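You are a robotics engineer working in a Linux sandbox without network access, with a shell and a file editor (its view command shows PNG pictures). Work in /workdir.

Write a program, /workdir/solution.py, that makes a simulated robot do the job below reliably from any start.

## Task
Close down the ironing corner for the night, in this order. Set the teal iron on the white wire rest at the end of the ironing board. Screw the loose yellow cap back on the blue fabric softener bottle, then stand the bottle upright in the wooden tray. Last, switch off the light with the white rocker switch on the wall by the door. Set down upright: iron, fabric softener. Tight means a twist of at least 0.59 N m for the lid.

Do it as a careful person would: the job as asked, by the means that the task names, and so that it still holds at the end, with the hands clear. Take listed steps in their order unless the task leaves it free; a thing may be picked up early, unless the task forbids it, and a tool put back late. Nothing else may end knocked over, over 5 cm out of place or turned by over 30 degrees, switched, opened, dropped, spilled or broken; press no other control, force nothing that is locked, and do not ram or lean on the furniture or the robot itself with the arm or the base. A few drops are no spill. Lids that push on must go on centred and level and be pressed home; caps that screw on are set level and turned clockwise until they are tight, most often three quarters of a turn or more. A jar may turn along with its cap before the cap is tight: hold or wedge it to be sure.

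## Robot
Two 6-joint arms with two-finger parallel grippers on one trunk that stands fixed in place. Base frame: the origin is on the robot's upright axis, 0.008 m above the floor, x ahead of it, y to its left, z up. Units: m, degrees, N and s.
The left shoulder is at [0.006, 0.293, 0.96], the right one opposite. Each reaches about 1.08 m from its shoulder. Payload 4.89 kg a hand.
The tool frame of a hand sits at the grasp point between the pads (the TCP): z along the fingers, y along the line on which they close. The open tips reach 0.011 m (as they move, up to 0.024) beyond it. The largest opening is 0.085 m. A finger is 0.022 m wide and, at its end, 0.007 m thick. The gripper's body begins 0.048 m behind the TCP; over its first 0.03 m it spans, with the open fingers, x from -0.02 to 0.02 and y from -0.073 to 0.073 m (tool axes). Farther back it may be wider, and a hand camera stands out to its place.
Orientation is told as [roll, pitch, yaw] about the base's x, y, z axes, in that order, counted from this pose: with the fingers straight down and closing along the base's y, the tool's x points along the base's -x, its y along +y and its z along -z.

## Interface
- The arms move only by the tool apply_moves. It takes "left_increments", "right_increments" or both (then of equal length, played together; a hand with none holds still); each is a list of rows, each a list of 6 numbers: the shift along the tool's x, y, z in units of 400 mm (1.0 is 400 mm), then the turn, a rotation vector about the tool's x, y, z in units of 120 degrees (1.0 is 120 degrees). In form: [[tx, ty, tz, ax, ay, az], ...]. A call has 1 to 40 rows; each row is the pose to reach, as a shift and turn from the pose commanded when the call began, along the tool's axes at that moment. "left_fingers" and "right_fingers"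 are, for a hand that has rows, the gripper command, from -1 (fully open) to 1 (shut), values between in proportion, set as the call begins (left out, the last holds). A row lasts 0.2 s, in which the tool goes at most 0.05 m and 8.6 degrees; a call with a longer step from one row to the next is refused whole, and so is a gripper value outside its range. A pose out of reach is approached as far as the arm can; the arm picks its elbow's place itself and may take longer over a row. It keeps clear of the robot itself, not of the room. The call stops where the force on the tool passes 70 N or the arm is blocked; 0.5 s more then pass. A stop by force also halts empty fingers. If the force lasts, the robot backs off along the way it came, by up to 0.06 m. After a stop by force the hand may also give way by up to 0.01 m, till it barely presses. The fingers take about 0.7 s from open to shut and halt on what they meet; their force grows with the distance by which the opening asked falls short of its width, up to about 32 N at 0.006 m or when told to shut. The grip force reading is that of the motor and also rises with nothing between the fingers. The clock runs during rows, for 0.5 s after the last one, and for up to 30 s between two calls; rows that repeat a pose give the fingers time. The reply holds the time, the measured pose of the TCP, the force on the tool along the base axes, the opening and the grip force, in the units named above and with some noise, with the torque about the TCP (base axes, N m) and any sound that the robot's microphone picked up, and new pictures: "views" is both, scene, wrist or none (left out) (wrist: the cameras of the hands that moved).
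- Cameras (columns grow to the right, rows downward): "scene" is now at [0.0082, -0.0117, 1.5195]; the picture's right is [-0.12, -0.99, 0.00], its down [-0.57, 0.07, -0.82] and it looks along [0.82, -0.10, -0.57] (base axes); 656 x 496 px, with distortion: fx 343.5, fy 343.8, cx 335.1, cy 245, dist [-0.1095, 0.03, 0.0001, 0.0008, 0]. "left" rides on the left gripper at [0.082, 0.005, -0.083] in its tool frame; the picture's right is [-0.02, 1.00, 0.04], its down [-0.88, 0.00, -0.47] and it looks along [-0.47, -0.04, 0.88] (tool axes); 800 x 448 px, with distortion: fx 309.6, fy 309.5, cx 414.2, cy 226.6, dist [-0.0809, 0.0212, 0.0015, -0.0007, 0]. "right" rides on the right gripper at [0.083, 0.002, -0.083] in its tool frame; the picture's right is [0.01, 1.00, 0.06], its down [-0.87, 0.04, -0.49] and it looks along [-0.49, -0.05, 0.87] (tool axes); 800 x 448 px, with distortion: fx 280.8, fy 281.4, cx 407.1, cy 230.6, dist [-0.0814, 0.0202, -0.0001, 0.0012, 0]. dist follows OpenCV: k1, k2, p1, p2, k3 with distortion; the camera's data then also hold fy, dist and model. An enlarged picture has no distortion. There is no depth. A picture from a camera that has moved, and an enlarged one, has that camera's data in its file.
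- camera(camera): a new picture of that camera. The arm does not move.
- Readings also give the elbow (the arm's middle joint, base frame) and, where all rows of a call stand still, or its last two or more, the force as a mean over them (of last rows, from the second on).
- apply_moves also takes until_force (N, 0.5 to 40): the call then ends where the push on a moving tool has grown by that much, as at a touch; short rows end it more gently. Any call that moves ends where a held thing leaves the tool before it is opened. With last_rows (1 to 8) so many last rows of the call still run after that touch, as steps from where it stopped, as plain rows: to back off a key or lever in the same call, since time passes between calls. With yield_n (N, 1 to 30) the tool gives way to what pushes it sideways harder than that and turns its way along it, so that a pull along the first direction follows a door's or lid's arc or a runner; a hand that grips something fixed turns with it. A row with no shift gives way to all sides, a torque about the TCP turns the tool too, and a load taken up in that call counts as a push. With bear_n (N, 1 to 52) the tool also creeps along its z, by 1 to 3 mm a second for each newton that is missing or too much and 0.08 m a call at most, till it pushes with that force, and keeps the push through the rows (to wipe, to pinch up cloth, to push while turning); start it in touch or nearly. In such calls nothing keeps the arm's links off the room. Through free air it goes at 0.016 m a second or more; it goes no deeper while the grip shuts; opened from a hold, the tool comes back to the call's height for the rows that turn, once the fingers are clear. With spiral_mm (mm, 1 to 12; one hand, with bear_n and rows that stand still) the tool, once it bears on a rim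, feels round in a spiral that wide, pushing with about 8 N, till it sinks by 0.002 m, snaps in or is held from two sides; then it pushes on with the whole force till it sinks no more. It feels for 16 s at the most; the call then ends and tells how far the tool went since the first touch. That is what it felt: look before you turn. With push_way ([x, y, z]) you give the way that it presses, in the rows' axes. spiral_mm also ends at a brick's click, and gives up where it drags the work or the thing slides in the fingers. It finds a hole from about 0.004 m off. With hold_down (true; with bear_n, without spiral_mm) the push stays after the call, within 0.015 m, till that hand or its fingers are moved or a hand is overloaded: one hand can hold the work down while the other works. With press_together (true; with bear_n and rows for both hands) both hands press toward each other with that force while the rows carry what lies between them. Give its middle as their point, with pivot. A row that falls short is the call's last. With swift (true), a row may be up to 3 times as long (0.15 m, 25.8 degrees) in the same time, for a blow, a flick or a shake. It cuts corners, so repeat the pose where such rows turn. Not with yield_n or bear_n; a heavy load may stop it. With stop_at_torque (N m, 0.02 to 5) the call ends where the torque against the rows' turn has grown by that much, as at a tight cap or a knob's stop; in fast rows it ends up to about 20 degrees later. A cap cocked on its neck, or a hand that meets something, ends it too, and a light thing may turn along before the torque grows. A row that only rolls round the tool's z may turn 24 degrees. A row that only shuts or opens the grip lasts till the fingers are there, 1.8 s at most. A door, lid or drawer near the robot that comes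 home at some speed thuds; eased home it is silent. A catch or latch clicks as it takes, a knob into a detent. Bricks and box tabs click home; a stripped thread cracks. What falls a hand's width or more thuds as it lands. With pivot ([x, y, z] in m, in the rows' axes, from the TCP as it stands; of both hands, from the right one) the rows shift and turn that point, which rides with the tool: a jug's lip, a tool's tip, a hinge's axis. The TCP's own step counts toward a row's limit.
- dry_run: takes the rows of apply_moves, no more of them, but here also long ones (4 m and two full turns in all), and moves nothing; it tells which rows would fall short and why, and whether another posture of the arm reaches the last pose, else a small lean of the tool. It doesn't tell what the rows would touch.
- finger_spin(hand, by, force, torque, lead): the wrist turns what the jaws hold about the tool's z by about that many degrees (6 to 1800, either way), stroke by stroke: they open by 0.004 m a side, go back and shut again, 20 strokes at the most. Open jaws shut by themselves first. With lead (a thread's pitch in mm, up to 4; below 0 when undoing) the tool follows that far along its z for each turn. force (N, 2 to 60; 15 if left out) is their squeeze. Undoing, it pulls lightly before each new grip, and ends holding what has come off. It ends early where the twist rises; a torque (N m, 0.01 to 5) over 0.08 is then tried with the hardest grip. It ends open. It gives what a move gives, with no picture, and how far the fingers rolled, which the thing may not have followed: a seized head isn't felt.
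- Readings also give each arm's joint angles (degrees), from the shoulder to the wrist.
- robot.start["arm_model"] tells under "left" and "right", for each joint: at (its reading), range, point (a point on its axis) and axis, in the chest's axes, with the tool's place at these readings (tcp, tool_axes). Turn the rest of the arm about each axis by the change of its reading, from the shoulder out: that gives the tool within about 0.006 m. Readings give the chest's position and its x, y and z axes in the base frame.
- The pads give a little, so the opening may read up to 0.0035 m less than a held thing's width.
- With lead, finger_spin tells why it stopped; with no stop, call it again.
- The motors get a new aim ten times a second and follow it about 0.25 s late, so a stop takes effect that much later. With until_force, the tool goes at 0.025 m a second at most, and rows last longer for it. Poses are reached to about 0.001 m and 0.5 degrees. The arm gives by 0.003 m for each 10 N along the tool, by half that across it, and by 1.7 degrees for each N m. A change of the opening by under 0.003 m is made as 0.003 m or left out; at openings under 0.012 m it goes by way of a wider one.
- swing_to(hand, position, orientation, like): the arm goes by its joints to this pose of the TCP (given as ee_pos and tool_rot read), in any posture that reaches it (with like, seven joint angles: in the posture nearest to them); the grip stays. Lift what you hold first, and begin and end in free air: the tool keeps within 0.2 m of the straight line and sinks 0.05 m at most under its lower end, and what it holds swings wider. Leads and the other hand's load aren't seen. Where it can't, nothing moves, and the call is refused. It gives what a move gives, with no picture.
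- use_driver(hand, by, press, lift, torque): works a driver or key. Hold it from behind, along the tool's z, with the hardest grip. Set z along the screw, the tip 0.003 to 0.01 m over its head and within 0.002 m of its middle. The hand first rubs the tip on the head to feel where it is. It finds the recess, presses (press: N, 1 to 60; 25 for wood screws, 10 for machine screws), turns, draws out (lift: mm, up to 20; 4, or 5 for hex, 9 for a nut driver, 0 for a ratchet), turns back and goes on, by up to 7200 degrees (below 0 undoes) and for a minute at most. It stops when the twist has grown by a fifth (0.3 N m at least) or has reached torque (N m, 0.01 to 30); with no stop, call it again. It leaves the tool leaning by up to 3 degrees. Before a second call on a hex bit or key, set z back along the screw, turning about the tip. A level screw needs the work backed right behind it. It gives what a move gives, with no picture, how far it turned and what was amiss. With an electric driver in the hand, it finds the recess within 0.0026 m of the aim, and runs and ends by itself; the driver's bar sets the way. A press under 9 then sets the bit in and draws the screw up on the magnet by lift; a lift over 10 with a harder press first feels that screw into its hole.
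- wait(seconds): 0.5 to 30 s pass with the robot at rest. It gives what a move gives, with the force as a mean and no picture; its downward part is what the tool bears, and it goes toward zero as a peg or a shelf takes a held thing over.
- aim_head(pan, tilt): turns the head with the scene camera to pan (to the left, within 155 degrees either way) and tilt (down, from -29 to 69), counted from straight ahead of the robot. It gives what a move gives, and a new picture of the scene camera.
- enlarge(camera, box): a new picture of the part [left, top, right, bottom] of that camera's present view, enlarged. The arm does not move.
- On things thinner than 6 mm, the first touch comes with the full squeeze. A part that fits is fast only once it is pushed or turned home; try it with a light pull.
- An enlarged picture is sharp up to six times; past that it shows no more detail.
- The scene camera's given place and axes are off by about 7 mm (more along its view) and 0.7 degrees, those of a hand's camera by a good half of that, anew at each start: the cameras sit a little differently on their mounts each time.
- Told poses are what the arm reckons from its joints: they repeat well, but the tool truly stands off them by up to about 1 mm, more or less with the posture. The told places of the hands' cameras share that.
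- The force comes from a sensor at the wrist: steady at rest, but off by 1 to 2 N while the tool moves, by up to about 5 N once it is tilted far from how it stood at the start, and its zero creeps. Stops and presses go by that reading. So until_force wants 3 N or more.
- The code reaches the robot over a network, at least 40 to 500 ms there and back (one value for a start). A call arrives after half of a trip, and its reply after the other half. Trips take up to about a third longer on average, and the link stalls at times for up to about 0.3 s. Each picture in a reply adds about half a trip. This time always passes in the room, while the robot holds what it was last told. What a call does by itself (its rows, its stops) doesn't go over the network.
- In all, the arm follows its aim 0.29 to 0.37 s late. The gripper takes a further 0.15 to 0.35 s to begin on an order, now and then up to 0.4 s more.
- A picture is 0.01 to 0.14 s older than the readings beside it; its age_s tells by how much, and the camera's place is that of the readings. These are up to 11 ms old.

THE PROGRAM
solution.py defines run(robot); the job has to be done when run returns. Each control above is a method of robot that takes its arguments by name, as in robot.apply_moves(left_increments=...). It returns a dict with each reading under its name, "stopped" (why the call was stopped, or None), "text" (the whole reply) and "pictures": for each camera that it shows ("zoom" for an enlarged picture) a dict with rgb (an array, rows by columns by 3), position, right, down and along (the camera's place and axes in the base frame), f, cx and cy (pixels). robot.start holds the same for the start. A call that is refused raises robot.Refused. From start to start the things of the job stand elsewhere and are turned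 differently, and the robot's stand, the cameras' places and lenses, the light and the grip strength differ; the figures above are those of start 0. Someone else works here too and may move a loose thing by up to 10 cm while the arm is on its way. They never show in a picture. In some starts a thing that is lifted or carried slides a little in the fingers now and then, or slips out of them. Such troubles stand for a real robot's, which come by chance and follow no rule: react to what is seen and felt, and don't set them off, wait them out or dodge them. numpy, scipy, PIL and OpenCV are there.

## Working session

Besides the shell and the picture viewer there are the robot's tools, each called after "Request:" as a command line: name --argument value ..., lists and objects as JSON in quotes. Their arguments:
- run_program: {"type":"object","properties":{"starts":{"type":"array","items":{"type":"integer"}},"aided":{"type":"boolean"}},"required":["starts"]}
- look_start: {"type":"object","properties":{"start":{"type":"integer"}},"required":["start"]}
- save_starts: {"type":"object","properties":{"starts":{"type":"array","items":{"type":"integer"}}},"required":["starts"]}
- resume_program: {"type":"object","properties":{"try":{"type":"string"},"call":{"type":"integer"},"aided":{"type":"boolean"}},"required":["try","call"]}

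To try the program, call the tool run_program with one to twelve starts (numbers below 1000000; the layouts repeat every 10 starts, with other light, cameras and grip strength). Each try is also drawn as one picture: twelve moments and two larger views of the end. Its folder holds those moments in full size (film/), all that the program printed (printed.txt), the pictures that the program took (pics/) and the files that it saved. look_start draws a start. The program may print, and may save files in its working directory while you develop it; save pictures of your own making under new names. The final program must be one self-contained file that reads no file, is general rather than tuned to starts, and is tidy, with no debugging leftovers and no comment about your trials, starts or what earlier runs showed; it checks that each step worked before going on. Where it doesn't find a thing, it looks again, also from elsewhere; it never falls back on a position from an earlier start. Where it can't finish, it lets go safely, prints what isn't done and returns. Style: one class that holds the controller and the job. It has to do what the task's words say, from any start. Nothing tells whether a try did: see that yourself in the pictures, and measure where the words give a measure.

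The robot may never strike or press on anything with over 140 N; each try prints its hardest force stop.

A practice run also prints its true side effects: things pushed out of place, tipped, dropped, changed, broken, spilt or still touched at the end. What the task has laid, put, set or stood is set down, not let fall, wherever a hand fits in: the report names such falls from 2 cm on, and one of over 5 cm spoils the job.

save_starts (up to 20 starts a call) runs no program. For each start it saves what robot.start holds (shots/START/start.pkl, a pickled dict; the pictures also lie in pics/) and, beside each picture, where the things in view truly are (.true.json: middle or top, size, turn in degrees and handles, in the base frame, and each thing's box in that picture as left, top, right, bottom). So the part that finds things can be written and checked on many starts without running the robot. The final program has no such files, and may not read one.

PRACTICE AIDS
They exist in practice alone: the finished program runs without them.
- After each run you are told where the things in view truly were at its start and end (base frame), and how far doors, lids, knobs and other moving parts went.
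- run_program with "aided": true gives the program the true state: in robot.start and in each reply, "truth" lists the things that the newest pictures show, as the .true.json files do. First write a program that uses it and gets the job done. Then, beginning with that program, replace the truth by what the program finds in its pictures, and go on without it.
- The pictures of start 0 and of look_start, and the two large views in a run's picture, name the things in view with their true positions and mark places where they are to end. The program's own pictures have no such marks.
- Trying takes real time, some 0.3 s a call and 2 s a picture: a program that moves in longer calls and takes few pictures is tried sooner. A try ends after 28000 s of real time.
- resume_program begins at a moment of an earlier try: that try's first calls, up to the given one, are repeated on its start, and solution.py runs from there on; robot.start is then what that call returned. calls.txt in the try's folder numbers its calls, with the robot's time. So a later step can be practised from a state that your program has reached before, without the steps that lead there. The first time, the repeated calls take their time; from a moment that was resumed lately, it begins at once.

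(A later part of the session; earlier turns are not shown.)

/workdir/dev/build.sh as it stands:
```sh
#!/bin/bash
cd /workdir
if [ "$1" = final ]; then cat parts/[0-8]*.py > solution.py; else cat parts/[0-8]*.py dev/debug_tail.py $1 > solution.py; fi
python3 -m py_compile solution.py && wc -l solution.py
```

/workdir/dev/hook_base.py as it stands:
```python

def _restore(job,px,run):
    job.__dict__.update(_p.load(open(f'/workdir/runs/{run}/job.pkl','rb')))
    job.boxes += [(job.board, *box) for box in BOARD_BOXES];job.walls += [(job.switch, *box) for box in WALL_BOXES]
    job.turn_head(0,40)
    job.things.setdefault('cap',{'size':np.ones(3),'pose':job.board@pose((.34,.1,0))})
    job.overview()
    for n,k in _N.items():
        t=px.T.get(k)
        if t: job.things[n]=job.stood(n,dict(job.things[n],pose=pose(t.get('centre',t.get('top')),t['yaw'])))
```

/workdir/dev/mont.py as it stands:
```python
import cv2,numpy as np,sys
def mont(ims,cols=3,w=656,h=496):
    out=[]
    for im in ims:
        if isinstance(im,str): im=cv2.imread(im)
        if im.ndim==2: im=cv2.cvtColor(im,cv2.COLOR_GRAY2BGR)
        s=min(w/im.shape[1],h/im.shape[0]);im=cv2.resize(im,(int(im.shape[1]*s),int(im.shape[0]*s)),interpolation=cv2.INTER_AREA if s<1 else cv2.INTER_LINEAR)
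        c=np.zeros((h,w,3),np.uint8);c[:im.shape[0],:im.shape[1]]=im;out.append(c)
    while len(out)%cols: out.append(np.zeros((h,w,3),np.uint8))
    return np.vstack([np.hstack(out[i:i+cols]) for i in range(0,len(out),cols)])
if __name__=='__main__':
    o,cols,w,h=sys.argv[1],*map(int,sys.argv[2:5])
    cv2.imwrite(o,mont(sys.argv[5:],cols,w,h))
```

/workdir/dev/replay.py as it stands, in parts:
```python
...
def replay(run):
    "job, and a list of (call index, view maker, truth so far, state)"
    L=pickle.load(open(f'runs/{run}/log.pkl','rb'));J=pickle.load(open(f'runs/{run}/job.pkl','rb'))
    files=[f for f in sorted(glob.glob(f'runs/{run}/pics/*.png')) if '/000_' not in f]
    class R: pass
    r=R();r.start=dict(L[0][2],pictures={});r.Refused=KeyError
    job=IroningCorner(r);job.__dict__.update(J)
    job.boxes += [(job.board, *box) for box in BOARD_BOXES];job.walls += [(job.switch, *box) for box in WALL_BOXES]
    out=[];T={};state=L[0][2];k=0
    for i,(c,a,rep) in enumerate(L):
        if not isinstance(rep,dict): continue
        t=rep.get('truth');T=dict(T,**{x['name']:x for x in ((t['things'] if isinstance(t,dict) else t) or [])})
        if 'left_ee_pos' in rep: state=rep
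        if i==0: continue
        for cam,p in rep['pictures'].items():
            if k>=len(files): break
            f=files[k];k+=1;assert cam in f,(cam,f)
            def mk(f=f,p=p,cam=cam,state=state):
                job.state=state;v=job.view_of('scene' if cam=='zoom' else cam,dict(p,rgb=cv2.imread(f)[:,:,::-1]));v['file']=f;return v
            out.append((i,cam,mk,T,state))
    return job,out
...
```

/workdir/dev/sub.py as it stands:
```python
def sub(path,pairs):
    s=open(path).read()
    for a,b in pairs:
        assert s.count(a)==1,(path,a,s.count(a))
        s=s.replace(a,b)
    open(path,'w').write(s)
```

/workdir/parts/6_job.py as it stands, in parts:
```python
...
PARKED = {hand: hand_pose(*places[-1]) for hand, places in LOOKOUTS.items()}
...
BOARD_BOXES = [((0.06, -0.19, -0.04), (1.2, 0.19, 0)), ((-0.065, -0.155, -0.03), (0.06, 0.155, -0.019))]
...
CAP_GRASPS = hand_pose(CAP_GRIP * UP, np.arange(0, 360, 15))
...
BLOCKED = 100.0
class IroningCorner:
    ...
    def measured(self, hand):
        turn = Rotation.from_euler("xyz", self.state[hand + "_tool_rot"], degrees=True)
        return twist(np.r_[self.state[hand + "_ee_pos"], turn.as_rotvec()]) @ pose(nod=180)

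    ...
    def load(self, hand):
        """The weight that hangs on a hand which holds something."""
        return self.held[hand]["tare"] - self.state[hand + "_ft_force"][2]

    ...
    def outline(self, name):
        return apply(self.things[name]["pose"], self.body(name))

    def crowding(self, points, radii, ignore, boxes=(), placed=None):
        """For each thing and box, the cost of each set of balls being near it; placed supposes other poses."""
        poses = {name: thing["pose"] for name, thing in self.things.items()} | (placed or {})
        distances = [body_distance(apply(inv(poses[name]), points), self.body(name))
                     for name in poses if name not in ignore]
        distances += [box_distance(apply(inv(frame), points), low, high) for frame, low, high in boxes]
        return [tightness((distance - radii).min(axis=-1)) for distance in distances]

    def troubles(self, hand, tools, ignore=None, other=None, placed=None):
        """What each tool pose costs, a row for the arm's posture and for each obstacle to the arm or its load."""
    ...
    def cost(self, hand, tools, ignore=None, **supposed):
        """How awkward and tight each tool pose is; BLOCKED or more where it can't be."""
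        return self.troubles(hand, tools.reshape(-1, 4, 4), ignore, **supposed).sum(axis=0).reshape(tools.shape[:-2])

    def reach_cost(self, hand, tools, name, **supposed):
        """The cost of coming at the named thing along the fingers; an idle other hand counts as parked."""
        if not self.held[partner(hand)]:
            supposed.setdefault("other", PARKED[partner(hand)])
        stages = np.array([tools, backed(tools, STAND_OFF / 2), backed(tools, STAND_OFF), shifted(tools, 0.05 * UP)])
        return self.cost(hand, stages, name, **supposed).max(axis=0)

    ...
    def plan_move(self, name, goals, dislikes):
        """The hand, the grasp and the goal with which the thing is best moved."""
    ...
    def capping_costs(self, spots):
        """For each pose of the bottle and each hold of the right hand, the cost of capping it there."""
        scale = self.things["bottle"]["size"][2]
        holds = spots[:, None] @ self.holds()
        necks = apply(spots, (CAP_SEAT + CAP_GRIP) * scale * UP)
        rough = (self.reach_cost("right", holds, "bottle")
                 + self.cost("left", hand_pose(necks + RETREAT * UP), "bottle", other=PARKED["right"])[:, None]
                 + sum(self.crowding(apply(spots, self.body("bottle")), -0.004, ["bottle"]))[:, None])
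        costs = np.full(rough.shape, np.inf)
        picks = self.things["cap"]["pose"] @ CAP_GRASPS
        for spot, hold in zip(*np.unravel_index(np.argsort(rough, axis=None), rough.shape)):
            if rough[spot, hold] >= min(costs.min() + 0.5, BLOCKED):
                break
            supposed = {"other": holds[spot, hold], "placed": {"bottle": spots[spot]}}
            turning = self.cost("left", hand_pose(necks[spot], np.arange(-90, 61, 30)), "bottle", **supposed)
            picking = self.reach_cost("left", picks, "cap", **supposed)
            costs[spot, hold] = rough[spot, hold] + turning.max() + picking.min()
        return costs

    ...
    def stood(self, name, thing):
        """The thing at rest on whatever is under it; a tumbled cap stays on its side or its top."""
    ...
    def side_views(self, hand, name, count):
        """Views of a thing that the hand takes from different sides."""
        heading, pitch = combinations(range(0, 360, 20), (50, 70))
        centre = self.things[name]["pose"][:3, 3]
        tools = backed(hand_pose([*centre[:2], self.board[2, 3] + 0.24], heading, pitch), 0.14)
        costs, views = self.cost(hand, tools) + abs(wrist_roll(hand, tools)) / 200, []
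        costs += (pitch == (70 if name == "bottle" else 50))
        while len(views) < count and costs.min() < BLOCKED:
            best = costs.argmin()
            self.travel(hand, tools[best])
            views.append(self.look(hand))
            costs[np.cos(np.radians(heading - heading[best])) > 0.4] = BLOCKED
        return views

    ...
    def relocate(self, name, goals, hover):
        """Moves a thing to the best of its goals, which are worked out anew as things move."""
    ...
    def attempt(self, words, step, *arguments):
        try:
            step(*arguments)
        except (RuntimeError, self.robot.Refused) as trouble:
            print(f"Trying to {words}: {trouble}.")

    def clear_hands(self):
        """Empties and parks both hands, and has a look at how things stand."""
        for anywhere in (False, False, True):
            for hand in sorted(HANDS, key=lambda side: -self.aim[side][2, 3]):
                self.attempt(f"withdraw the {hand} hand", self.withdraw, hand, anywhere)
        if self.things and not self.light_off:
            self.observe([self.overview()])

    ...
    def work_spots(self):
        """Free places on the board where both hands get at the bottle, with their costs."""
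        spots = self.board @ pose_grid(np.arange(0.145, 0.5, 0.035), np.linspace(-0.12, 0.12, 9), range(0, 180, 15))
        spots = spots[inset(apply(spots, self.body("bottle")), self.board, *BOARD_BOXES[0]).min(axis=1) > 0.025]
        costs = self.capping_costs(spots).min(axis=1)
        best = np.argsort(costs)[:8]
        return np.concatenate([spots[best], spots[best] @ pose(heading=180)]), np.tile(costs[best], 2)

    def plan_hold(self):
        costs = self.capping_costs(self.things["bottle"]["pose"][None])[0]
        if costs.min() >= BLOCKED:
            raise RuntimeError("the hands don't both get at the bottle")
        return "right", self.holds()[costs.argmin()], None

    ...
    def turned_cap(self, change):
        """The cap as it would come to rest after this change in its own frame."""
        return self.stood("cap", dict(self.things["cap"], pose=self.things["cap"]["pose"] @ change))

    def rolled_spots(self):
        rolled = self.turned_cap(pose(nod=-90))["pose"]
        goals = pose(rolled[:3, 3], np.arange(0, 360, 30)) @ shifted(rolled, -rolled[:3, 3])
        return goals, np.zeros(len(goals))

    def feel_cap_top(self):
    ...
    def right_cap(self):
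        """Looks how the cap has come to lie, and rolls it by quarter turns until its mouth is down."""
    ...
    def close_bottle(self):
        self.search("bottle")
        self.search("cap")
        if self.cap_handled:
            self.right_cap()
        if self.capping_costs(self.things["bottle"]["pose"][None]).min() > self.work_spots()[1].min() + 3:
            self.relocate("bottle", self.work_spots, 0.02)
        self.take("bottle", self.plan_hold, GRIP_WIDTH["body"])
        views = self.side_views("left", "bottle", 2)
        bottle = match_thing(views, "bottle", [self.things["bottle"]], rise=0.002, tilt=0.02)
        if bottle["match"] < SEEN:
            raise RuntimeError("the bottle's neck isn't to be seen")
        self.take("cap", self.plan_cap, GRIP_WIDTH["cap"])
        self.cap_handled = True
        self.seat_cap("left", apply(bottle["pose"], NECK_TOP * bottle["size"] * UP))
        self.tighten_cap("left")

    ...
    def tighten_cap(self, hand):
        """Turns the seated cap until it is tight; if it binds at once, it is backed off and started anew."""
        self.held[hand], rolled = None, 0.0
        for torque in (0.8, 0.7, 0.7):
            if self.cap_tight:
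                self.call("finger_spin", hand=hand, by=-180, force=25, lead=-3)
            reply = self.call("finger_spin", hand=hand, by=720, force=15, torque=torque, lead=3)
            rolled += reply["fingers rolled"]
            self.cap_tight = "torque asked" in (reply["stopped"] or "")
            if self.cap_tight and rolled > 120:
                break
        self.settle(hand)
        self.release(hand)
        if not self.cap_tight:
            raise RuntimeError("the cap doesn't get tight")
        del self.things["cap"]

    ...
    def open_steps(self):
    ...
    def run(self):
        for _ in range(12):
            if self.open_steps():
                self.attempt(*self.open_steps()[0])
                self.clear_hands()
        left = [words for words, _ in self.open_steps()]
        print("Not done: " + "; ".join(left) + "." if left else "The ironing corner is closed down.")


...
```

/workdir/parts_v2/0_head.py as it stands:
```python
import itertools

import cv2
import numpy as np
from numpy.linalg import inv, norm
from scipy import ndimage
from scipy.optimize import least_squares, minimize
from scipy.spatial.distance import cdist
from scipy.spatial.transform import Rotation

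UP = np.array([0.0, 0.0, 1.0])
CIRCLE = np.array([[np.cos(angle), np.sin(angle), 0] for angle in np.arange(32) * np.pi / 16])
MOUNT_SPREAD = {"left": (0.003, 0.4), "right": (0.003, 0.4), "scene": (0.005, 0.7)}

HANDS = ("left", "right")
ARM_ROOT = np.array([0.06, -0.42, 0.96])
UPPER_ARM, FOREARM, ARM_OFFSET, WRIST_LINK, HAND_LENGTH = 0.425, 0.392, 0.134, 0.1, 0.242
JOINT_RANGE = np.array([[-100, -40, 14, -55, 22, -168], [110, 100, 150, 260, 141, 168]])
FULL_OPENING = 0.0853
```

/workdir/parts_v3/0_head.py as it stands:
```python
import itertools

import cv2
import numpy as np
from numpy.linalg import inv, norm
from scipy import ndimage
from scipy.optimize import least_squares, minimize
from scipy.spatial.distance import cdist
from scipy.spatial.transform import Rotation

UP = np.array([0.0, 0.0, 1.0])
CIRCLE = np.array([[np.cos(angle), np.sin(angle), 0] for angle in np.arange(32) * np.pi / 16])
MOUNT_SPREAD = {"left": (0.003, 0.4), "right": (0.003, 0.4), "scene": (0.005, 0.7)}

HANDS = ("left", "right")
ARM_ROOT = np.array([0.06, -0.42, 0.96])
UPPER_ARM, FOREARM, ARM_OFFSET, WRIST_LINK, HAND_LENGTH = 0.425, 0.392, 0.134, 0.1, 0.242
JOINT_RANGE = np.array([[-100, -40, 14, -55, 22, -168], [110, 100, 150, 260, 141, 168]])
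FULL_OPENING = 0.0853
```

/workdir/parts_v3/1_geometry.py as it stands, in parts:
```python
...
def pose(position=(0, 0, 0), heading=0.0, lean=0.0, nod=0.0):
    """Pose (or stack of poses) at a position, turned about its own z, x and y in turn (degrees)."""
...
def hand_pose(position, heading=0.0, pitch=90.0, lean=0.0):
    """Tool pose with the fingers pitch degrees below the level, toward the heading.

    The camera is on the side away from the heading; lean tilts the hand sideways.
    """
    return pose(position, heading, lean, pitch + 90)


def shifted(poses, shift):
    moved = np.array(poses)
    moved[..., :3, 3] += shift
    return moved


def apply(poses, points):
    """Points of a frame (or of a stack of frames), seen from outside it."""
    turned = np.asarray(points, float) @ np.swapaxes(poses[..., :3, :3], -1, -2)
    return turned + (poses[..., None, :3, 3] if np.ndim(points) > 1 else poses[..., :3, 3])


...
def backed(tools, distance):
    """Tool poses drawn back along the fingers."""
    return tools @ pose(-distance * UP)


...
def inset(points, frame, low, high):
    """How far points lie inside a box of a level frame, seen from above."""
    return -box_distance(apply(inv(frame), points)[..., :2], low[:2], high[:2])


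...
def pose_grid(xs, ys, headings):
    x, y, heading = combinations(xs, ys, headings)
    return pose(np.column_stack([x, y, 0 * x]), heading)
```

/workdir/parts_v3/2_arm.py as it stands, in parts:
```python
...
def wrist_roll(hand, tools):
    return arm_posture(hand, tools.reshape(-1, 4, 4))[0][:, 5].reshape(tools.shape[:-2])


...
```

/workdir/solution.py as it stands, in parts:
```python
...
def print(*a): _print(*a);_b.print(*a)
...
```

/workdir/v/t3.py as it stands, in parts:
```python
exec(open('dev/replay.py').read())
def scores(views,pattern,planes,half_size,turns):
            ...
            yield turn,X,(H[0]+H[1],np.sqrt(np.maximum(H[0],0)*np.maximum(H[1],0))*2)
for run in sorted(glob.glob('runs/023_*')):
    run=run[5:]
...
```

```bash
cd /workdir && cat > v/e.py <<'E'
import sys;sys.path.insert(0,'dev')
from sub import sub
sub('parts/0_head.py',[('import itertools\n','import collections\nimport itertools\n')])
sub('parts/6_job.py',[
('''        for _ in range(12):
            if self.open_steps():
                self.attempt(*self.open_steps()[0])
                self.clear_hands()
        left = [words for words, _ in self.open_steps()]
        print("Not done: " + "; ".join(left) + "." if left else "The ironing corner is closed down.")
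''','''        tries = collections.Counter()
        while steps := self.open_steps():
            words, step = steps[0]
            tries[words] += 1
            if tries[words] > (3 if step == self.survey else 9):
                print("Not done: " + "; ".join(words for words, _ in steps) + ".")
                return
            self.attempt(words, step)
            self.clear_hands()
        print("The ironing corner is closed down.")
''')])
E
python3 v/e.py; ls dev; tail -25 runs/018_start45/calls.txt; cat runs/018_start45/printed.txt | cut -c1-250 | tail -30; ls runs/018_start45 runs/017_start45; sed -n '/^def _hook/,$p' runs/018_start45/solution.py
```

```text
ba2.py
ba_test.py
base0.py
build.sh
carve.pkl
data.py
debug_tail.py
edges.pkl
h.py
hook_base.py
hook_truth.py
loads.py
mont.py
mounts.pkl
pairs0.pkl
pairs1.pkl
pairs10.pkl
pairs11.pkl
pairs2.pkl
pairs3.pkl
pairs4.pkl
pairs5.pkl
pairs6.pkl
pairs7.pkl
pairs8.pkl
pairs9.pkl
pre.py
probe_dry.py
replay.py
show.py
slides.py
sub.py
t_cal.py
t_cal2.py
t_carve.py
t_col.py
t_find.py
t_mask.py
t_moved.py
t_plan.py
t_rest.py
t_shape.py
t_shape2.py
util.py
171 290.9 s apply_moves
172 292.1 s apply_moves
173 293.7 s apply_moves
174 295.8 s apply_moves
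175 297.7 s apply_moves
176 299.8 s wait
177 300.0 s enlarge
178 301.6 s apply_moves
179 303.0 s apply_moves
180 305.7 s apply_moves
181 306.9 s apply_moves
182 309.0 s apply_moves
183 310.9 s apply_moves
184 312.7 s apply_moves
185 314.9 s wait
186 315.1 s enlarge
187 317.0 s apply_moves
188 318.4 s apply_moves
189 320.9 s apply_moves
190 322.2 s apply_moves
191 324.6 s apply_moves
192 326.5 s apply_moves
193 328.3 s apply_moves
194 330.5 s wait
195 330.7 s enlarge
0.05 {'name': 'lid', 'centre': [0.662, 0.179, 0.893], 'size': [0.05, 0.05, 0.036], 'yaw': 42.0, 'tilt': 0, 'foot_top_z': [0.875, 0.911]}
0.1 {'name': 'lid', 'centre': [0.662, 0.179, 0.893], 'size': [0.05, 0.05, 0.036], 'yaw': 39.0, 'tilt': 0, 'foot_top_z': [0.875, 0.911]}
0.15 {'name': 'lid', 'centre': [0.661, 0.179, 0.893], 'size': [0.05, 0.05, 0.036], 'yaw': 39.0, 'tilt': 0, 'foot_top_z': [0.875, 0.911]}
0.2 {'name': 'lid', 'centre': [0.654, 0.147, 0.905], 'size': [0.05, 0.05, 0.036], 'yaw': 28.0, 'tilt': 47, 'foot_top_z': [0.867, 0.943]}
cpu 0 calls 35 pictures 6
runs/017_start45:
calls.txt
debug.txt
film
film.png
job.pkl
log.pkl
pics
printed.txt
solution.py

runs/018_start45:
calls.txt
debug.txt
film
film.png
job.pkl
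log.pkl
pics
printed.txt
solution.py
def _hook(job,px):
    _restore(job,px,'017_start45')
    h='left';home=job.aim[h].copy()
    for z in (0.05,0.1,0.15,0.2,0.25,0.29,0.29,0.29):
        job.move(h,shifted(job.aim[h],0.02*UP),shifted(home,z*UP))
        job.grip(h,0.05);job.grip(h,FULL_OPENING);job.call('wait',seconds=1.5);job.overview()
        t=px.T['lid'];print(z,t)
        if t['tilt']>5 or t['centre'][2]<0.8: break
        g=home.copy();g[:2,3]=t['centre'][:2];job.move(h,shifted(g,0.06*UP),g);job.grip(h,0)
    job.run=lambda:0
```

```bash
cd /workdir && cat dev/hook_base.py > v/hook.py && cat >> v/hook.py <<'E'
def _hook(job,px):
    _restore(job,px,'017_start45')
    job.cap_handled=True
    job.clear_hands()
E
dev/build.sh v/hook.py
```

```text
1304 solution.py
```

Request:
resume_program --try "018_start45" --call 195 --aided true

```text
start 45: the program crashed; ended at 331 s after 0 calls; force stops 0; side effects: fabric softener is still touched; fabric softener/cap was dropped, not set down; picture: runs/024_start45/film.png
truly, at the start (base frame, m): iron middle [0.583, -0.01, 0.95], turned -36.0 degrees; ironing board iron rest top [0.482, -0.126, 0.856], turned 43.0 degrees; fabric softener middle [0.799, -0.041, 1.006], turned 38.0 degrees; guest amenity tray top [0.961, 0.38, 0.881], turned -21.0 degrees; laundry light switch middle [0.667, -0.36, 1.196], turned to 12.0 degrees (shut -12.0, open 12.0)
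truly, at the end (base frame, m): iron middle [0.473, -0.129, 0.932], turned -47.0 degrees; ironing board iron rest top [0.482, -0.126, 0.856], turned 43.0 degrees; fabric softener middle [0.52, 0.054, 1.006], turned 26.0 degrees; guest amenity tray top [0.961, 0.38, 0.881], turned -21.0 degrees; laundry light switch middle [0.667, -0.36, 1.196], turned to 12.0 degrees (shut -12.0, open 12.0); lid middle [0.654, 0.147, 0.905], turned 28.0 degrees; iron heat dial middle [0.484, -0.14, 0.935], turned to 0.0 degrees (shut 0.0, open 270.0); ironing board middle [0.89, 0.255, 0.434], turned 43.0 degrees; guest amenity tray middle [0.961, 0.38, 0.888], turned -21.0 degrees
truly, parts that move: laundry light switch turns from -12 (shut) to 12 (open) degrees: 12 at the start, 12 to 12 on the way, 12 at the end; iron heat dial turns from 0 (shut) to 270 (open) degrees: 0 at the start, 0 to 0 on the way, 0 at the end
cpu 0 calls 0 pictures 1
Traceback (most recent call last):
  File "solution.py", line 1282, in run
    job=IroningCorner(px);_instrument(job,px);px.job=job;globals()['_job']=job
  File "solution.py", line 583, in __init__
    self.survey_views = [self.view_of(camera, picture) for camera, picture in robot.start["pictures"].items()]
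                         ~~~~~~~~~~~~^^^^^^^^^^^^^^^^^
  File "solution.py", line 811, in view_of
    view["pose"] = view["told"] @ self.mounts[camera]
                                  ~~~~~~~~~~~^^^^^^^^
KeyError: 'zoom'

During handling of the above exception, another exception occurred:

Traceback (most recent call last):
  File "solution.py", line 1290, in run
    _p.dump({k:getattr(job,k,None) for k in ('mounts','board','switch','things')},open('job.pkl','wb'))
                       ^^^
UnboundLocalError: cannot access local variable 'job' where it is not associated with a value
```

Request:
resume_program --try "018_start45" --call 194 --aided true

```text
start 45: the program ran to its end; ended at 694 s after 200 calls; force stops 0; side effects: fabric softener/cap was dropped, not set down; picture: runs/025_start45/film.png
truly, at the start (base frame, m): iron middle [0.583, -0.01, 0.95], turned -36.0 degrees; ironing board iron rest top [0.482, -0.126, 0.856], turned 43.0 degrees; fabric softener middle [0.799, -0.041, 1.006], turned 38.0 degrees; guest amenity tray top [0.961, 0.38, 0.881], turned -21.0 degrees; laundry light switch middle [0.667, -0.36, 1.196], turned to 12.0 degrees (shut -12.0, open 12.0)
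truly, at the end (base frame, m): iron middle [0.473, -0.129, 0.932], turned -47.0 degrees; ironing board iron rest top [0.482, -0.126, 0.856], turned 43.0 degrees; fabric softener middle [0.521, 0.054, 1.006], turned 26.0 degrees; guest amenity tray top [0.961, 0.38, 0.881], turned -21.0 degrees; laundry light switch middle [0.667, -0.36, 1.196], turned to 12.0 degrees (shut -12.0, open 12.0)
truly, parts that move: laundry light switch turns from -12 (shut) to 12 (open) degrees: 12 at the start, 12 to 12 on the way, 12 at the end; iron heat dial turns from 0 (shut) to 270 (open) degrees: 0 at the start, 0 to 0 on the way, 0 at the end
Trying to screw the cap on the bottle: no hand can bring the cap to its place.
Trying to screw the cap on the bottle: the left hand doesn't get at the cap.
Trying to screw the cap on the bottle: no hand can bring the cap to its place.
Trying to screw the cap on the bottle: the left hand doesn't get at the cap.
Trying to screw the cap on the bottle: the left hand doesn't get at the cap.
Trying to screw the cap on the bottle: the left hand doesn't get at the cap.
Trying to screw the cap on the bottle: the left hand doesn't get at the cap.
Trying to screw the cap on the bottle: the left hand doesn't get at the cap.
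Trying to screw the cap on the bottle: the left hand doesn't get at the cap.
Not done: screw the cap on the bottle; stand the bottle in the tray; switch off the light.
cpu 9 calls 200 pictures 74
```

```bash
cd /workdir && head -40 runs/025_start45/debug.txt | cut -c1-260; ls runs/025_start45/pics | grep png | head -14; python3 dev/mont.py v/a.png 3 640 400 $(ls runs/025_start45/pics/*.png | head -12)
```

```text
   # 5 339.7 right {'right_fingers': -1.0} [0.5043, 0.0475, 1.021] F [3.1, -2.1, 3.6] w 0.0852  
      #10 b c!MOVED i t iron [0.  0.  1.9] 0d m0.88 | bottle [0.  0.  0.9] 0d m0.92 | tray [0.  0.  0.9] 0d m0.95 | cap [13.1  3.1  8.9] 0d m0.81
 > close_bottle [] call 10
      #11 b c i t iron [0.  0.  1.9] 0d m0.88 | bottle [0.  0.  0.9] 0d m0.92 | tray [0.  0.  0.9] 0d m0.95 | cap [13.1  3.1  8.9] 0d m0.81
      #12 b c i t iron [0.  0.  1.9] 0d m0.88 | bottle [0.  0.  0.9] 0d m0.92 | tray [0.  0.  0.9] 0d m0.95 | cap [13.1  3.1  8.9] 0d m0.81
 > right_cap [] call 12
 > side_views ['left', 'cap'] call 12
 > take ['cap'] call 22
      plan cap left grasp [ -37.    0. -145.] goal [0.3   0.091 0.   ] -97 0.2s
      #28 b c i t iron [0.  0.  1.9] 0d m0.88 | bottle [0.  0.  0.9] 0d m0.91 | tray [0.  0.  0.9] 0d m0.92 | cap [ 2.5 -0.   8.9] 0d m0.81
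   # 29 385.2 left {'until_force': 6} [0.6937, 0.1402, 0.954] F [3.1, 0.6, 0.8] w 0.0852  
      #32 b c i t iron [0.  0.  1.9] 0d m0.82 | bottle [0.  0.  0.9] 0d m0.94 | tray [0.  0.  0.9] 0d m0.89 | cap [ 2.5 -0.   8.9] 0d m0.78
   # 33 391.1 left {'until_force': 6} [0.663, 0.1456, 0.9087] F [3.3, 0.5, 0.9] w 0.0852  
      #36 b c i t iron [0.  0.  1.9] 0d m0.88 | bottle [0.  0.  0.9] 0d m0.94 | tray [0.  0.  0.9] 0d m0.93 | cap [ 2.5 -0.   8.9] 0d m0.77
   # 37 395.5 left {'left_fingers': 1.0} [0.6629, 0.1456, 0.9087] F [3.2, 0.6, 0.7] w 0.0592  
      TRUE lid [0.654, 0.147, 0.905] -> [0.65, 0.128, 0.9] yaw 27.0 -12.0 tilt 90
   # 38 397.1 left {'left_fingers': -1.0} [0.6629, 0.1456, 0.9087] F [3.1, 0.6, 1.2] w 0.0852  
      #40 b c!MOVED i t iron [0.  0.  1.9] 0d m0.88 | bottle [0.  0.  0.9] 0d m0.94 | tray [0.  0.  0.9] 0d m0.88 | cap [ 3.4  0.3 10.9] 0d m0.85
Trying to screw the cap on the bottle: no hand can bring the cap to its place.
      #43 b c i t iron [0.  0.  1.9] 0d m0.88 | bottle [0.  0.  0.9] 0d m0.93 | tray [0.  0.  0.9] 0d m0.95 | cap [ 3.4  0.3 10.9] 0d m0.82
 > close_bottle [] call 43
      #44 b c i t iron [0.  0.  1.9] 0d m0.88 | bottle [0.  0.  0.9] 0d m0.92 | tray [0.  0.  0.9] 0d m0.95 | cap [ 3.4  0.3 10.9] 0d m0.83
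      #45 b c i t iron [0.  0.  1.9] 0d m0.88 | bottle [0.  0.  0.9] 0d m0.93 | tray [0.  0.  0.9] 0d m0.95 | cap [ 3.4  0.3 10.9] 0d m0.83
 > right_cap [] call 45
 > side_views ['left', 'cap'] call 45
 > take ['cap'] call 55
      plan cap left grasp [-145.    0.  145.] goal [0.283 0.061 0.   ] -175 0.2s
      #61 b c i t iron [0.  0.  1.9] 0d m0.86 | bottle [0.  0.  0.9] 0d m0.94 | tray [0.  0.  0.9] 0d m0.96 | cap [ 1.6  2.2 10.9] 0d m0.94
   # 62 438.1 left {'until_force': 6} [0.6592, 0.1678, 0.9537] F [1.1, 1.9, -0.1] w 0.0852  
      #65 b c i t iron [0.  0.  1.9] 0d m0.85 | bottle [0.  0.  0.9] 0d m0.94 | tray [0.  0.  0.9] 0d m0.95 | cap [ 1.6  2.2 10.9] 0d m0.94
   # 66 443.8 left {'until_force': 6} [0.6532, 0.1367, 0.9088] F [1.5, 2.0, -0.2] w 0.0852  
      #69 b c i iron [0.  0.  1.9] 0d m0.86 | bottle [0.  0.  0.9] 0d m0.94 | tray [0.  0.  0.9] 0d m0.95 | cap [ 1.6  2.2 10.9] 0d m0.94
   # 70 448.1 left {'left_fingers': 1.0} [0.6532, 0.1367, 0.9087] F [1.8, 1.4, -0.1] w 0.0496  
 > lift ['left'] call 70
      TRUE lid [0.651, 0.128, 0.899] -> [0.651, 0.128, 0.919] yaw -11.0 -11.0 tilt 89
      TRUE lid [0.651, 0.128, 0.919] -> [0.655, 0.159, 0.917] yaw -11.0 2.0 tilt 113
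      TRUE lid [0.655, 0.159, 0.917] -> [0.65, 0.211, 0.918] yaw 2.0 54.0 tilt 156
      TRUE lid [0.65, 0.211, 0.918] -> [0.648, 0.232, 0.92] yaw 54.0 90.0 tilt 179
      TRUE lid [0.648, 0.232, 0.92] -> [0.647, 0.113, 0.92] yaw 90.0 91.0 tilt 179
      TRUE lid [0.647, 0.113, 0.92] -> [0.647, 0.113, 0.911] yaw 91.0 91.0 tilt 179
229_scene.png
230_zoom.png
239_zoom.png
240_zoom.png
241_zoom.png
244_left.png
247_left.png
252_left.png
257_left.png
258_zoom.png
261_left.png
262_zoom.png
266_left.png
267_zoom.png
```

View /workdir/v/a.png

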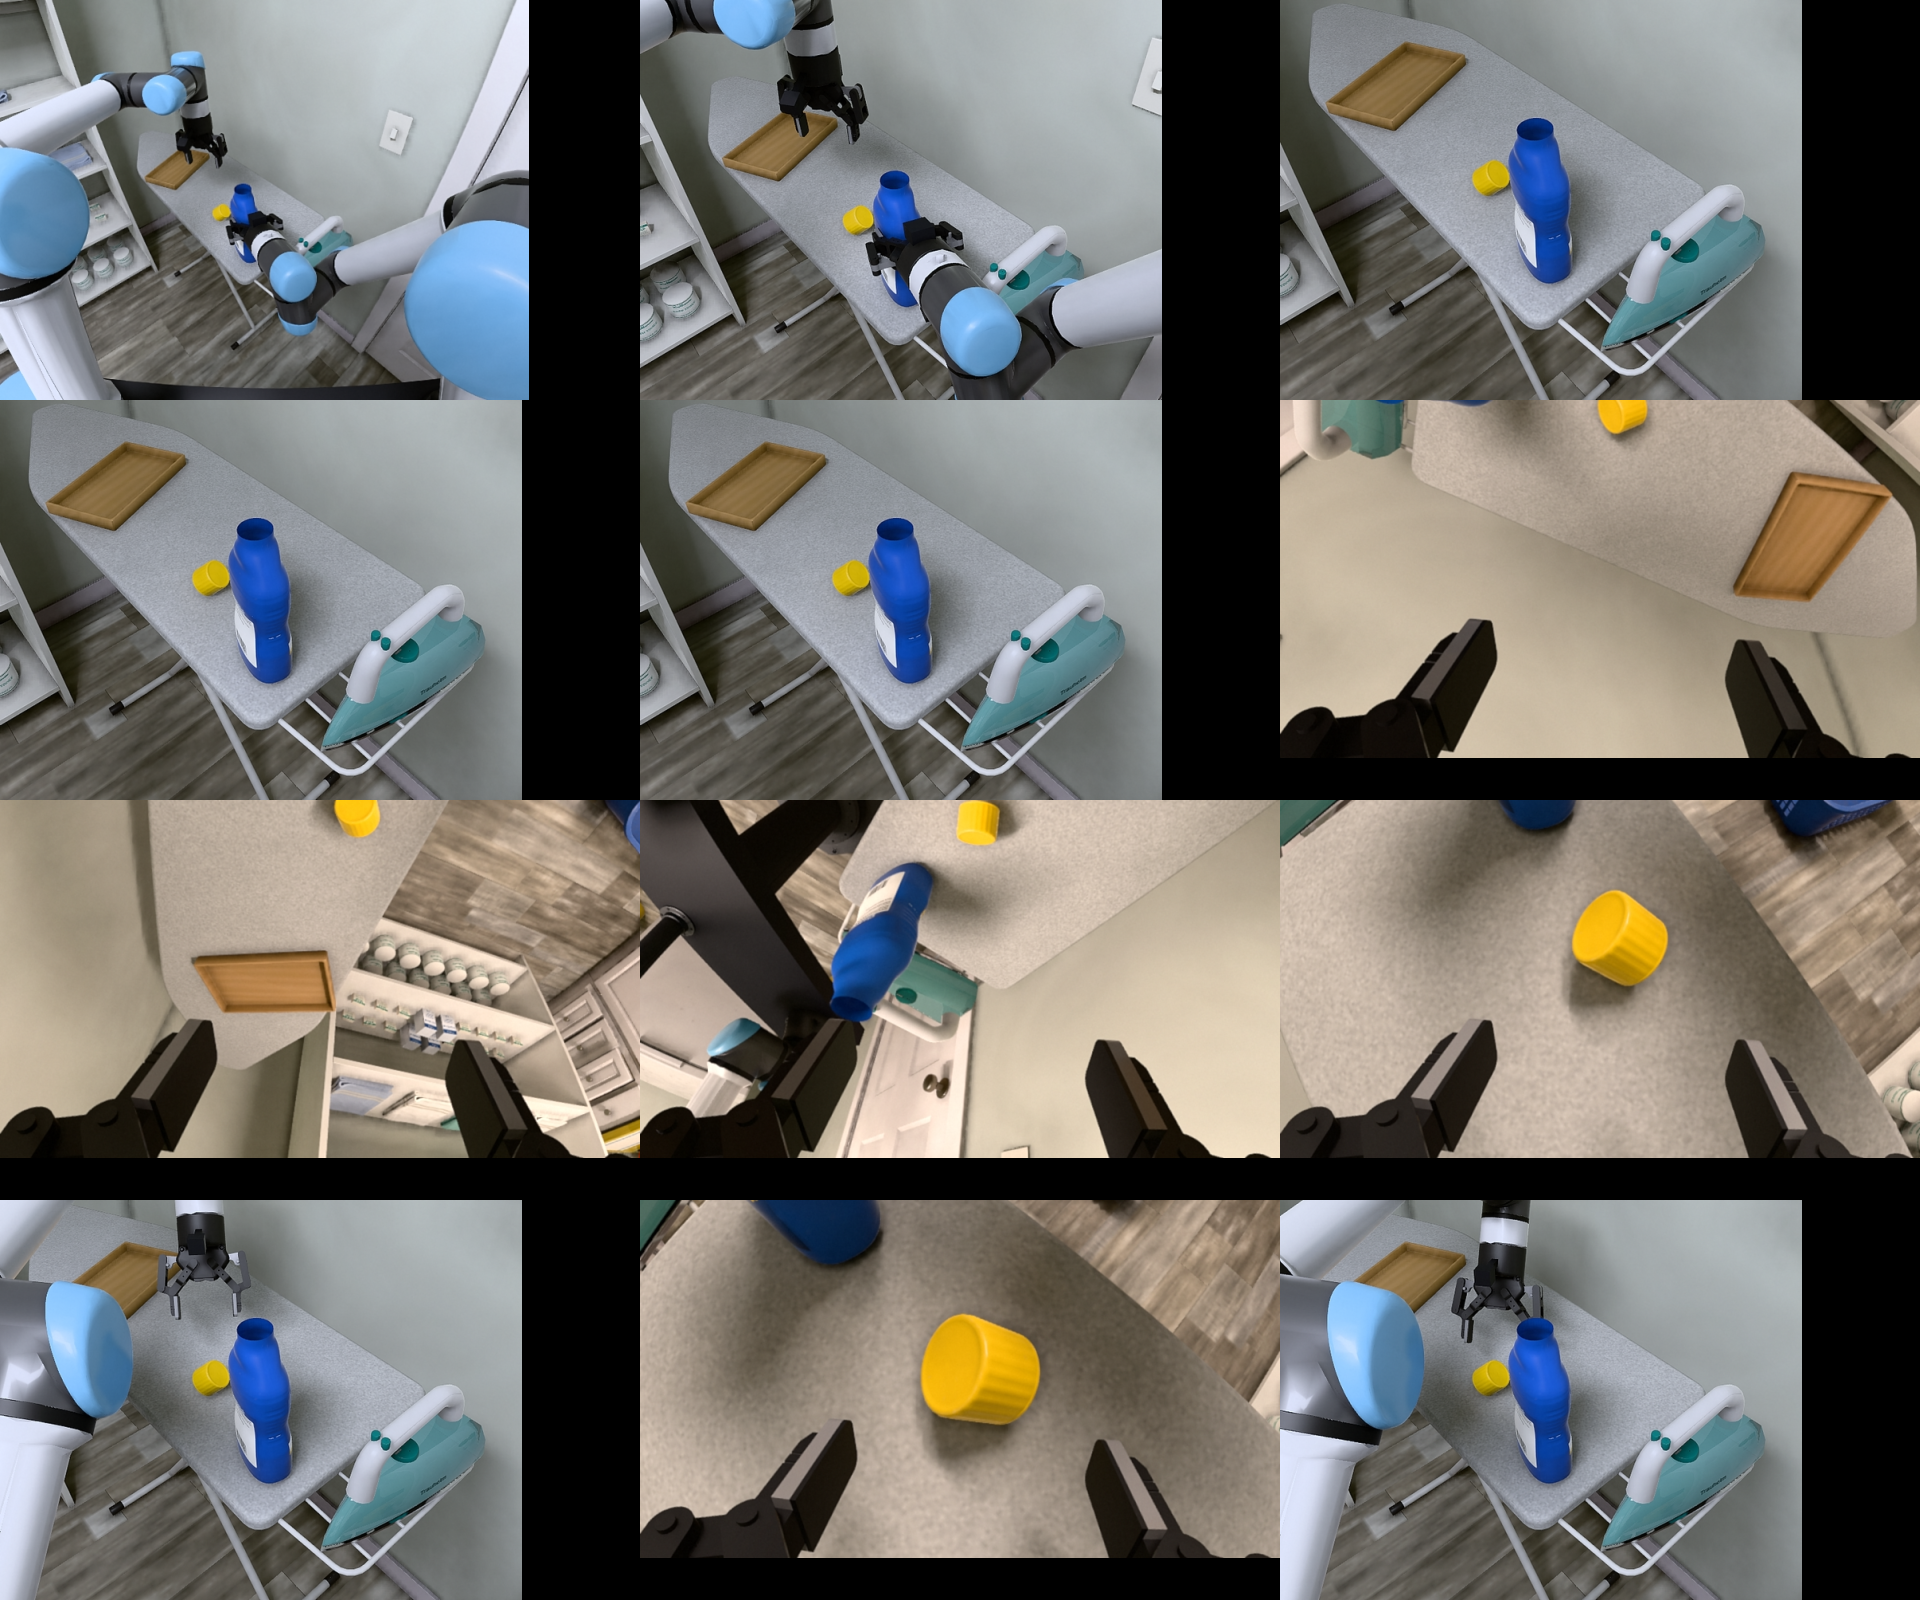

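```bash
cd /workdir && sed -n 41,60p runs/025_start45/debug.txt | cut -c1-260; cat > v/t4.py <<'E'
exec(open('dev/replay.py').read())
job,P=replay('025_start45')
job.state=P[-1][4];job.aim={h:job.measured(h) for h in HANDS}
print(inv(job.board)@job.things['cap']['pose'],inv(job.board)@job.things['bottle']['pose'])
picks=job.things['cap']['pose']@CAP_GRASPS
print(job.troubles('left',picks,'cap').T.round(1)[::2])
print(job.reach_cost('left',picks,'cap'))
E
python3 v/t4.py
```

```text
      #79 b i t iron [0.  0.  1.9] 0d m0.88 | bottle [0.  0.  0.9] 0d m0.92 | tray [0.  0.  0.9] 0d m0.92 | cap [-0.7 -1.9  2.9] 0d m0.94
 > set_down ['left'] call 79
      TRUE lid [0.647, 0.113, 0.911] -> [0.648, 0.113, 0.893] yaw 91.0 91.0 tilt 180
   # 80 469.1 left {'until_force': 4} [0.6529, 0.1183, 0.9014] F [3.3, 1.8, 2.1] w 0.0496 stopped in row 8 (left hand): the force on the tool changed by as much as was asked; the commanded pose now li 
   # 82 471.9 left {'left_fingers': -1.0} [0.6529, 0.1184, 0.9015] F [3.7, 2.3, 1.3] w 0.0852  
      #86 b c i t iron [0.  0.  1.9] 0d m0.88 | bottle [0.  0.  0.9] 0d m0.93 | tray [0.  0.  0.9] 0d m0.96 | cap [-1.3 -1.3  0.9] 0d m0.96
Trying to screw the cap on the bottle: the left hand doesn't get at the cap.
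      #89 b c i t iron [0.  0.  1.9] 0d m0.88 | bottle [0.  0.  0.9] 0d m0.93 | tray [0.  0.  0.9] 0d m0.95 | cap [-1.3 -1.3  0.9] 0d m0.88
 > close_bottle [] call 89
      #90 b c i t iron [0.  0.  1.9] 0d m0.88 | bottle [0.  0.  0.9] 0d m0.93 | tray [0.  0.  0.9] 0d m0.95 | cap [-1.3 -1.3  0.9] 0d m0.88
      #91 b c i t iron [0.  0.  1.9] 0d m0.88 | bottle [0.  0.  0.9] 0d m0.93 | tray [0.  0.  0.9] 0d m0.95 | cap [-1.3 -1.3  0.9] 0d m0.88
 > right_cap [] call 91
 > side_views ['left', 'cap'] call 91
   # 104 512.9 left {'left_fingers': 1.0} [0.6486, 0.1117, 1.0018] F [-0.2, -0.4, -0.5] w 0.0  
   # 105 518.2 left {'until_force': 4} [0.6487, 0.1118, 0.9197] F [0.1, -0.2, -0.8] w 0.0  
   # 107 521.9 left {'left_fingers': -1.0} [0.6487, 0.1119, 1.0018] F [0.4, -0.1, -0.8] w 0.0848  
 > take ['cap'] call 107
Trying to screw the cap on the bottle: no hand can bring the cap to its place.
      #110 b c i t iron [0.  0.  1.9] 0d m0.88 | bottle [0.  0.  0.9] 0d m0.93 | tray [0.  0.  0.9] 0d m0.95 | cap [ 0.8 -1.1  0.9] 0d m0.89
 > close_bottle [] call 110
[[ 0.73  0.68  0.    0.29]
 [-0.68  0.73  0.    0.06]
 [ 0.    0.    1.    0.  ]
 [ 0.    0.    0.    1.  ]] [[ 0.96  0.29  0.    0.15]
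 [-0.29  0.96  0.    0.1 ]
 [ 0.    0.    1.    0.  ]
 [ 0.    0.    0.    1.  ]]
[[  0.    0.  123.3   0.    0.    3.5   0.    0.    0.    0.    0.    0. ]
 [  0.    0.  155.6   0.    0.    3.5   0.    0.    0.    0.    0.    0. ]
 [  0.    0.  108.9   0.    0.    3.5   0.    0.    0.    0.    0.    0. ]
 [  0.    0.  108.9   0.    0.    3.5   0.    0.    0.    0.    0.    0. ]
 [  0.    0.  108.9   0.    0.    3.5   0.    0.    0.    0.    0.    0. ]
 [  1.7   0.  108.9   0.    0.    3.5   0.    0.    0.    0.    0.    0. ]
 [  1.4   0.  108.9   0.    0.    3.5   0.    0.    0.    0.    0.    0. ]
 [  0.    0.  108.9   0.    0.    3.5   0.    0.    0.    0.    0.    0. ]
 [  0.    0.  108.9   0.    0.    3.5   0.    0.    0.    0.    0.    0. ]
 [  0.    0.  108.9   0.    0.    3.5   0.    0.    0.    0.    0.    0. ]
 [  0.    0.  108.9   0.    0.    3.5   0.    0.    0.    0.    0.    0. ]
 [  0.    0.  108.9   0.    0.    3.5   0.    0.    0.    0.    0.    0. ]]
[126.73 154.14 159.07 131.33 112.36 112.36 112.36 112.36 112.36 112.57 114.05 216.51 113.77 112.48 112.36 112.36 112.36 112.36 112.36 112.36 112.36 112.36 112.36 112.36]
```

```bash
cd /workdir && cat > v/e.py <<'E'
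import sys;sys.path.insert(0,'dev')
from sub import sub
sub('parts/6_job.py',[
('''        picks = self.things["cap"]["pose"] @ CAP_GRASPS
        for spot, hold''','''        picks = shifted(CAP_GRASPS, self.things["cap"]["pose"][:3, 3])
        for spot, hold'''),
('''        centre = self.things[name]["pose"][:3, 3]
        tools = backed(hand_pose([*centre[:2], self.board[2, 3] + 0.24], heading, pitch), 0.14)
        costs, views = self.cost(hand, tools) + abs(wrist_roll(hand, tools)) / 200, []
        costs += (pitch == (70 if name == "bottle" else 50))
''','''        height, best_pitch = (0.24, 50) if name == "bottle" else (0.13, 70)
        tools = backed(hand_pose(self.things[name]["pose"][:3, 3] + height * UP, heading, pitch), 0.14)
        costs, views = self.cost(hand, tools) + abs(wrist_roll(hand, tools)) / 200 + (pitch != best_pitch), []
'''),
('''        rolled = self.turned_cap(pose(nod=-90))["pose"]
        goals = pose(rolled[:3, 3], np.arange(0, 360, 30)) @ shifted(rolled, -rolled[:3, 3])
        return goals, np.zeros(len(goals))
''','''        """Poses of the cap after a quarter roll, on free parts of the board, with their costs."""
        rolled = inv(self.board) @ self.turned_cap(pose(nod=-90))["pose"]
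        spots = self.board @ pose_grid(np.arange(0.15, 0.6, 0.07), (-0.08, 0, 0.08), range(0, 360, 30))
        costs = sum(self.crowding(spots[:, None, :3, 3], 0.06, ["cap"]))
        costs += self.reach_cost("left", spots[:, None] @ CAP_GRASPS[::6], "cap").min(axis=1)
        rolled[:2, 3] = 0
        return spots @ rolled, costs
'''),
('''        if self.cap_handled:
            self.right_cap()
        if self.capping_costs(self.things["bottle"]["pose"][None]).min() > self.work_spots()[1].min() + 3:
            self.relocate("bottle", self.work_spots, 0.02)
''','''        self.make_room()
        if self.cap_handled:
            self.right_cap()
            self.make_room()
'''),
('''    def plan_hold(self):''','''    def make_room(self):
        """Moves the bottle if it is much easier to cap elsewhere."""
        if self.capping_costs(self.things["bottle"]["pose"][None]).min() > self.work_spots()[1].min() + 3:
            self.relocate("bottle", self.work_spots, 0.02)

    def plan_hold(self):'''),
])
E
python3 v/e.py; cat > dev/t_right.py <<'E'
exec(open('dev/replay.py').read())
rng=np.random.default_rng(0);res=[]
for run in sorted(glob.glob('runs/023_*')):
    job,P=replay(run[5:]);L=pickle.load(open(run+'/log.pkl','rb'))
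    spin=[i for i,(c,k,r) in enumerate(L) if c=='finger_spin'][0];T=[T for i,c,mk,T,s in P if i<spin][-1]
    job.state=P[11][4];job.aim=dict(PARKED)
    job.things['bottle']=job.stood('bottle',dict(job.things['bottle'],pose=pose(T['fabric softener']['centre'],T['fabric softener']['yaw'])));B=job.things['bottle']['pose']
    for k in range(5):
        job.things['bottle']['pose']=B
        while True:
            s=rng.random();p=s*np.array(T['lid']['centre'])+(1-s)*B[:3,3]+rng.normal(0,.04,3)
            job.things['cap']=job.stood('cap',{'size':np.ones(3),'pose':pose(p)});p=job.things['cap']['pose'][:3,3]
            if inset(p,job.board,*BOARD_BOXES[0])>.02 and sum(job.crowding(job.outline('cap'),0,['cap']))<BLOCKED: break
        out=[]
        try:
            if job.capping_costs(B[None]).min() > job.work_spots()[1].min() + 3: job.things['bottle']['pose']=job.plan_move('bottle',*job.work_spots())[2];out.append('moved')
        except RuntimeError as e: print(run,apply(inv(job.board),p),e);continue
        r=[]
        for nod,hd in ((90,rng.random()*360),(180,0),(180,45),(180,90),(180,135),(180,180),(180,225),(180,270),(180,315)):
            job.things['cap']=job.stood('cap',{'size':np.ones(3),'pose':pose(p,hd,nod=nod)})
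            try: r.append(job.plan_move('cap',*job.rolled_spots())[0][0])
            except RuntimeError as e: r.append('-')
        res.append([x!='-' for x in r]);print(run,apply(inv(job.board),p),''.join(r),out,flush=True)
print(np.mean(res,0))
E
time python3 dev/t_right.py
```

```text
runs/023_start32 [0.38 0.07 0.  ] --lllll-- ['moved']
runs/023_start32 [0.41 0.07 0.  ] --lllll-- ['moved']
runs/023_start32 [0.29 0.01 0.  ] l--lllllr ['moved']
runs/023_start32 [0.42 0.06 0.  ] l-lllll-- ['moved']
runs/023_start32 [0.35 0.03 0.  ] --llll-rl ['moved']
runs/023_start37 [0.24 0.13 0.  ] l-lllllll ['moved']
runs/023_start37 [0.24 0.08 0.  ] ---lllll- ['moved']
runs/023_start37 [0.35 0.09 0.  ] l-llll--l []
runs/023_start37 [0.29 0.05 0.  ] no hand can bring the bottle to its place
runs/023_start37 [0.21 0.06 0.  ] no hand can bring the bottle to its place
runs/023_start50 [0.24 0.17 0.  ] l--llllll ['moved']
runs/023_start50 [0.34 0.01 0.  ] l-lll--l- []
runs/023_start50 [0.35 0.05 0.  ] l-llll-l- []
Still running in the background as job /tmp/bash_jobs.1000/38b52aa85750 (pid 7614).
```

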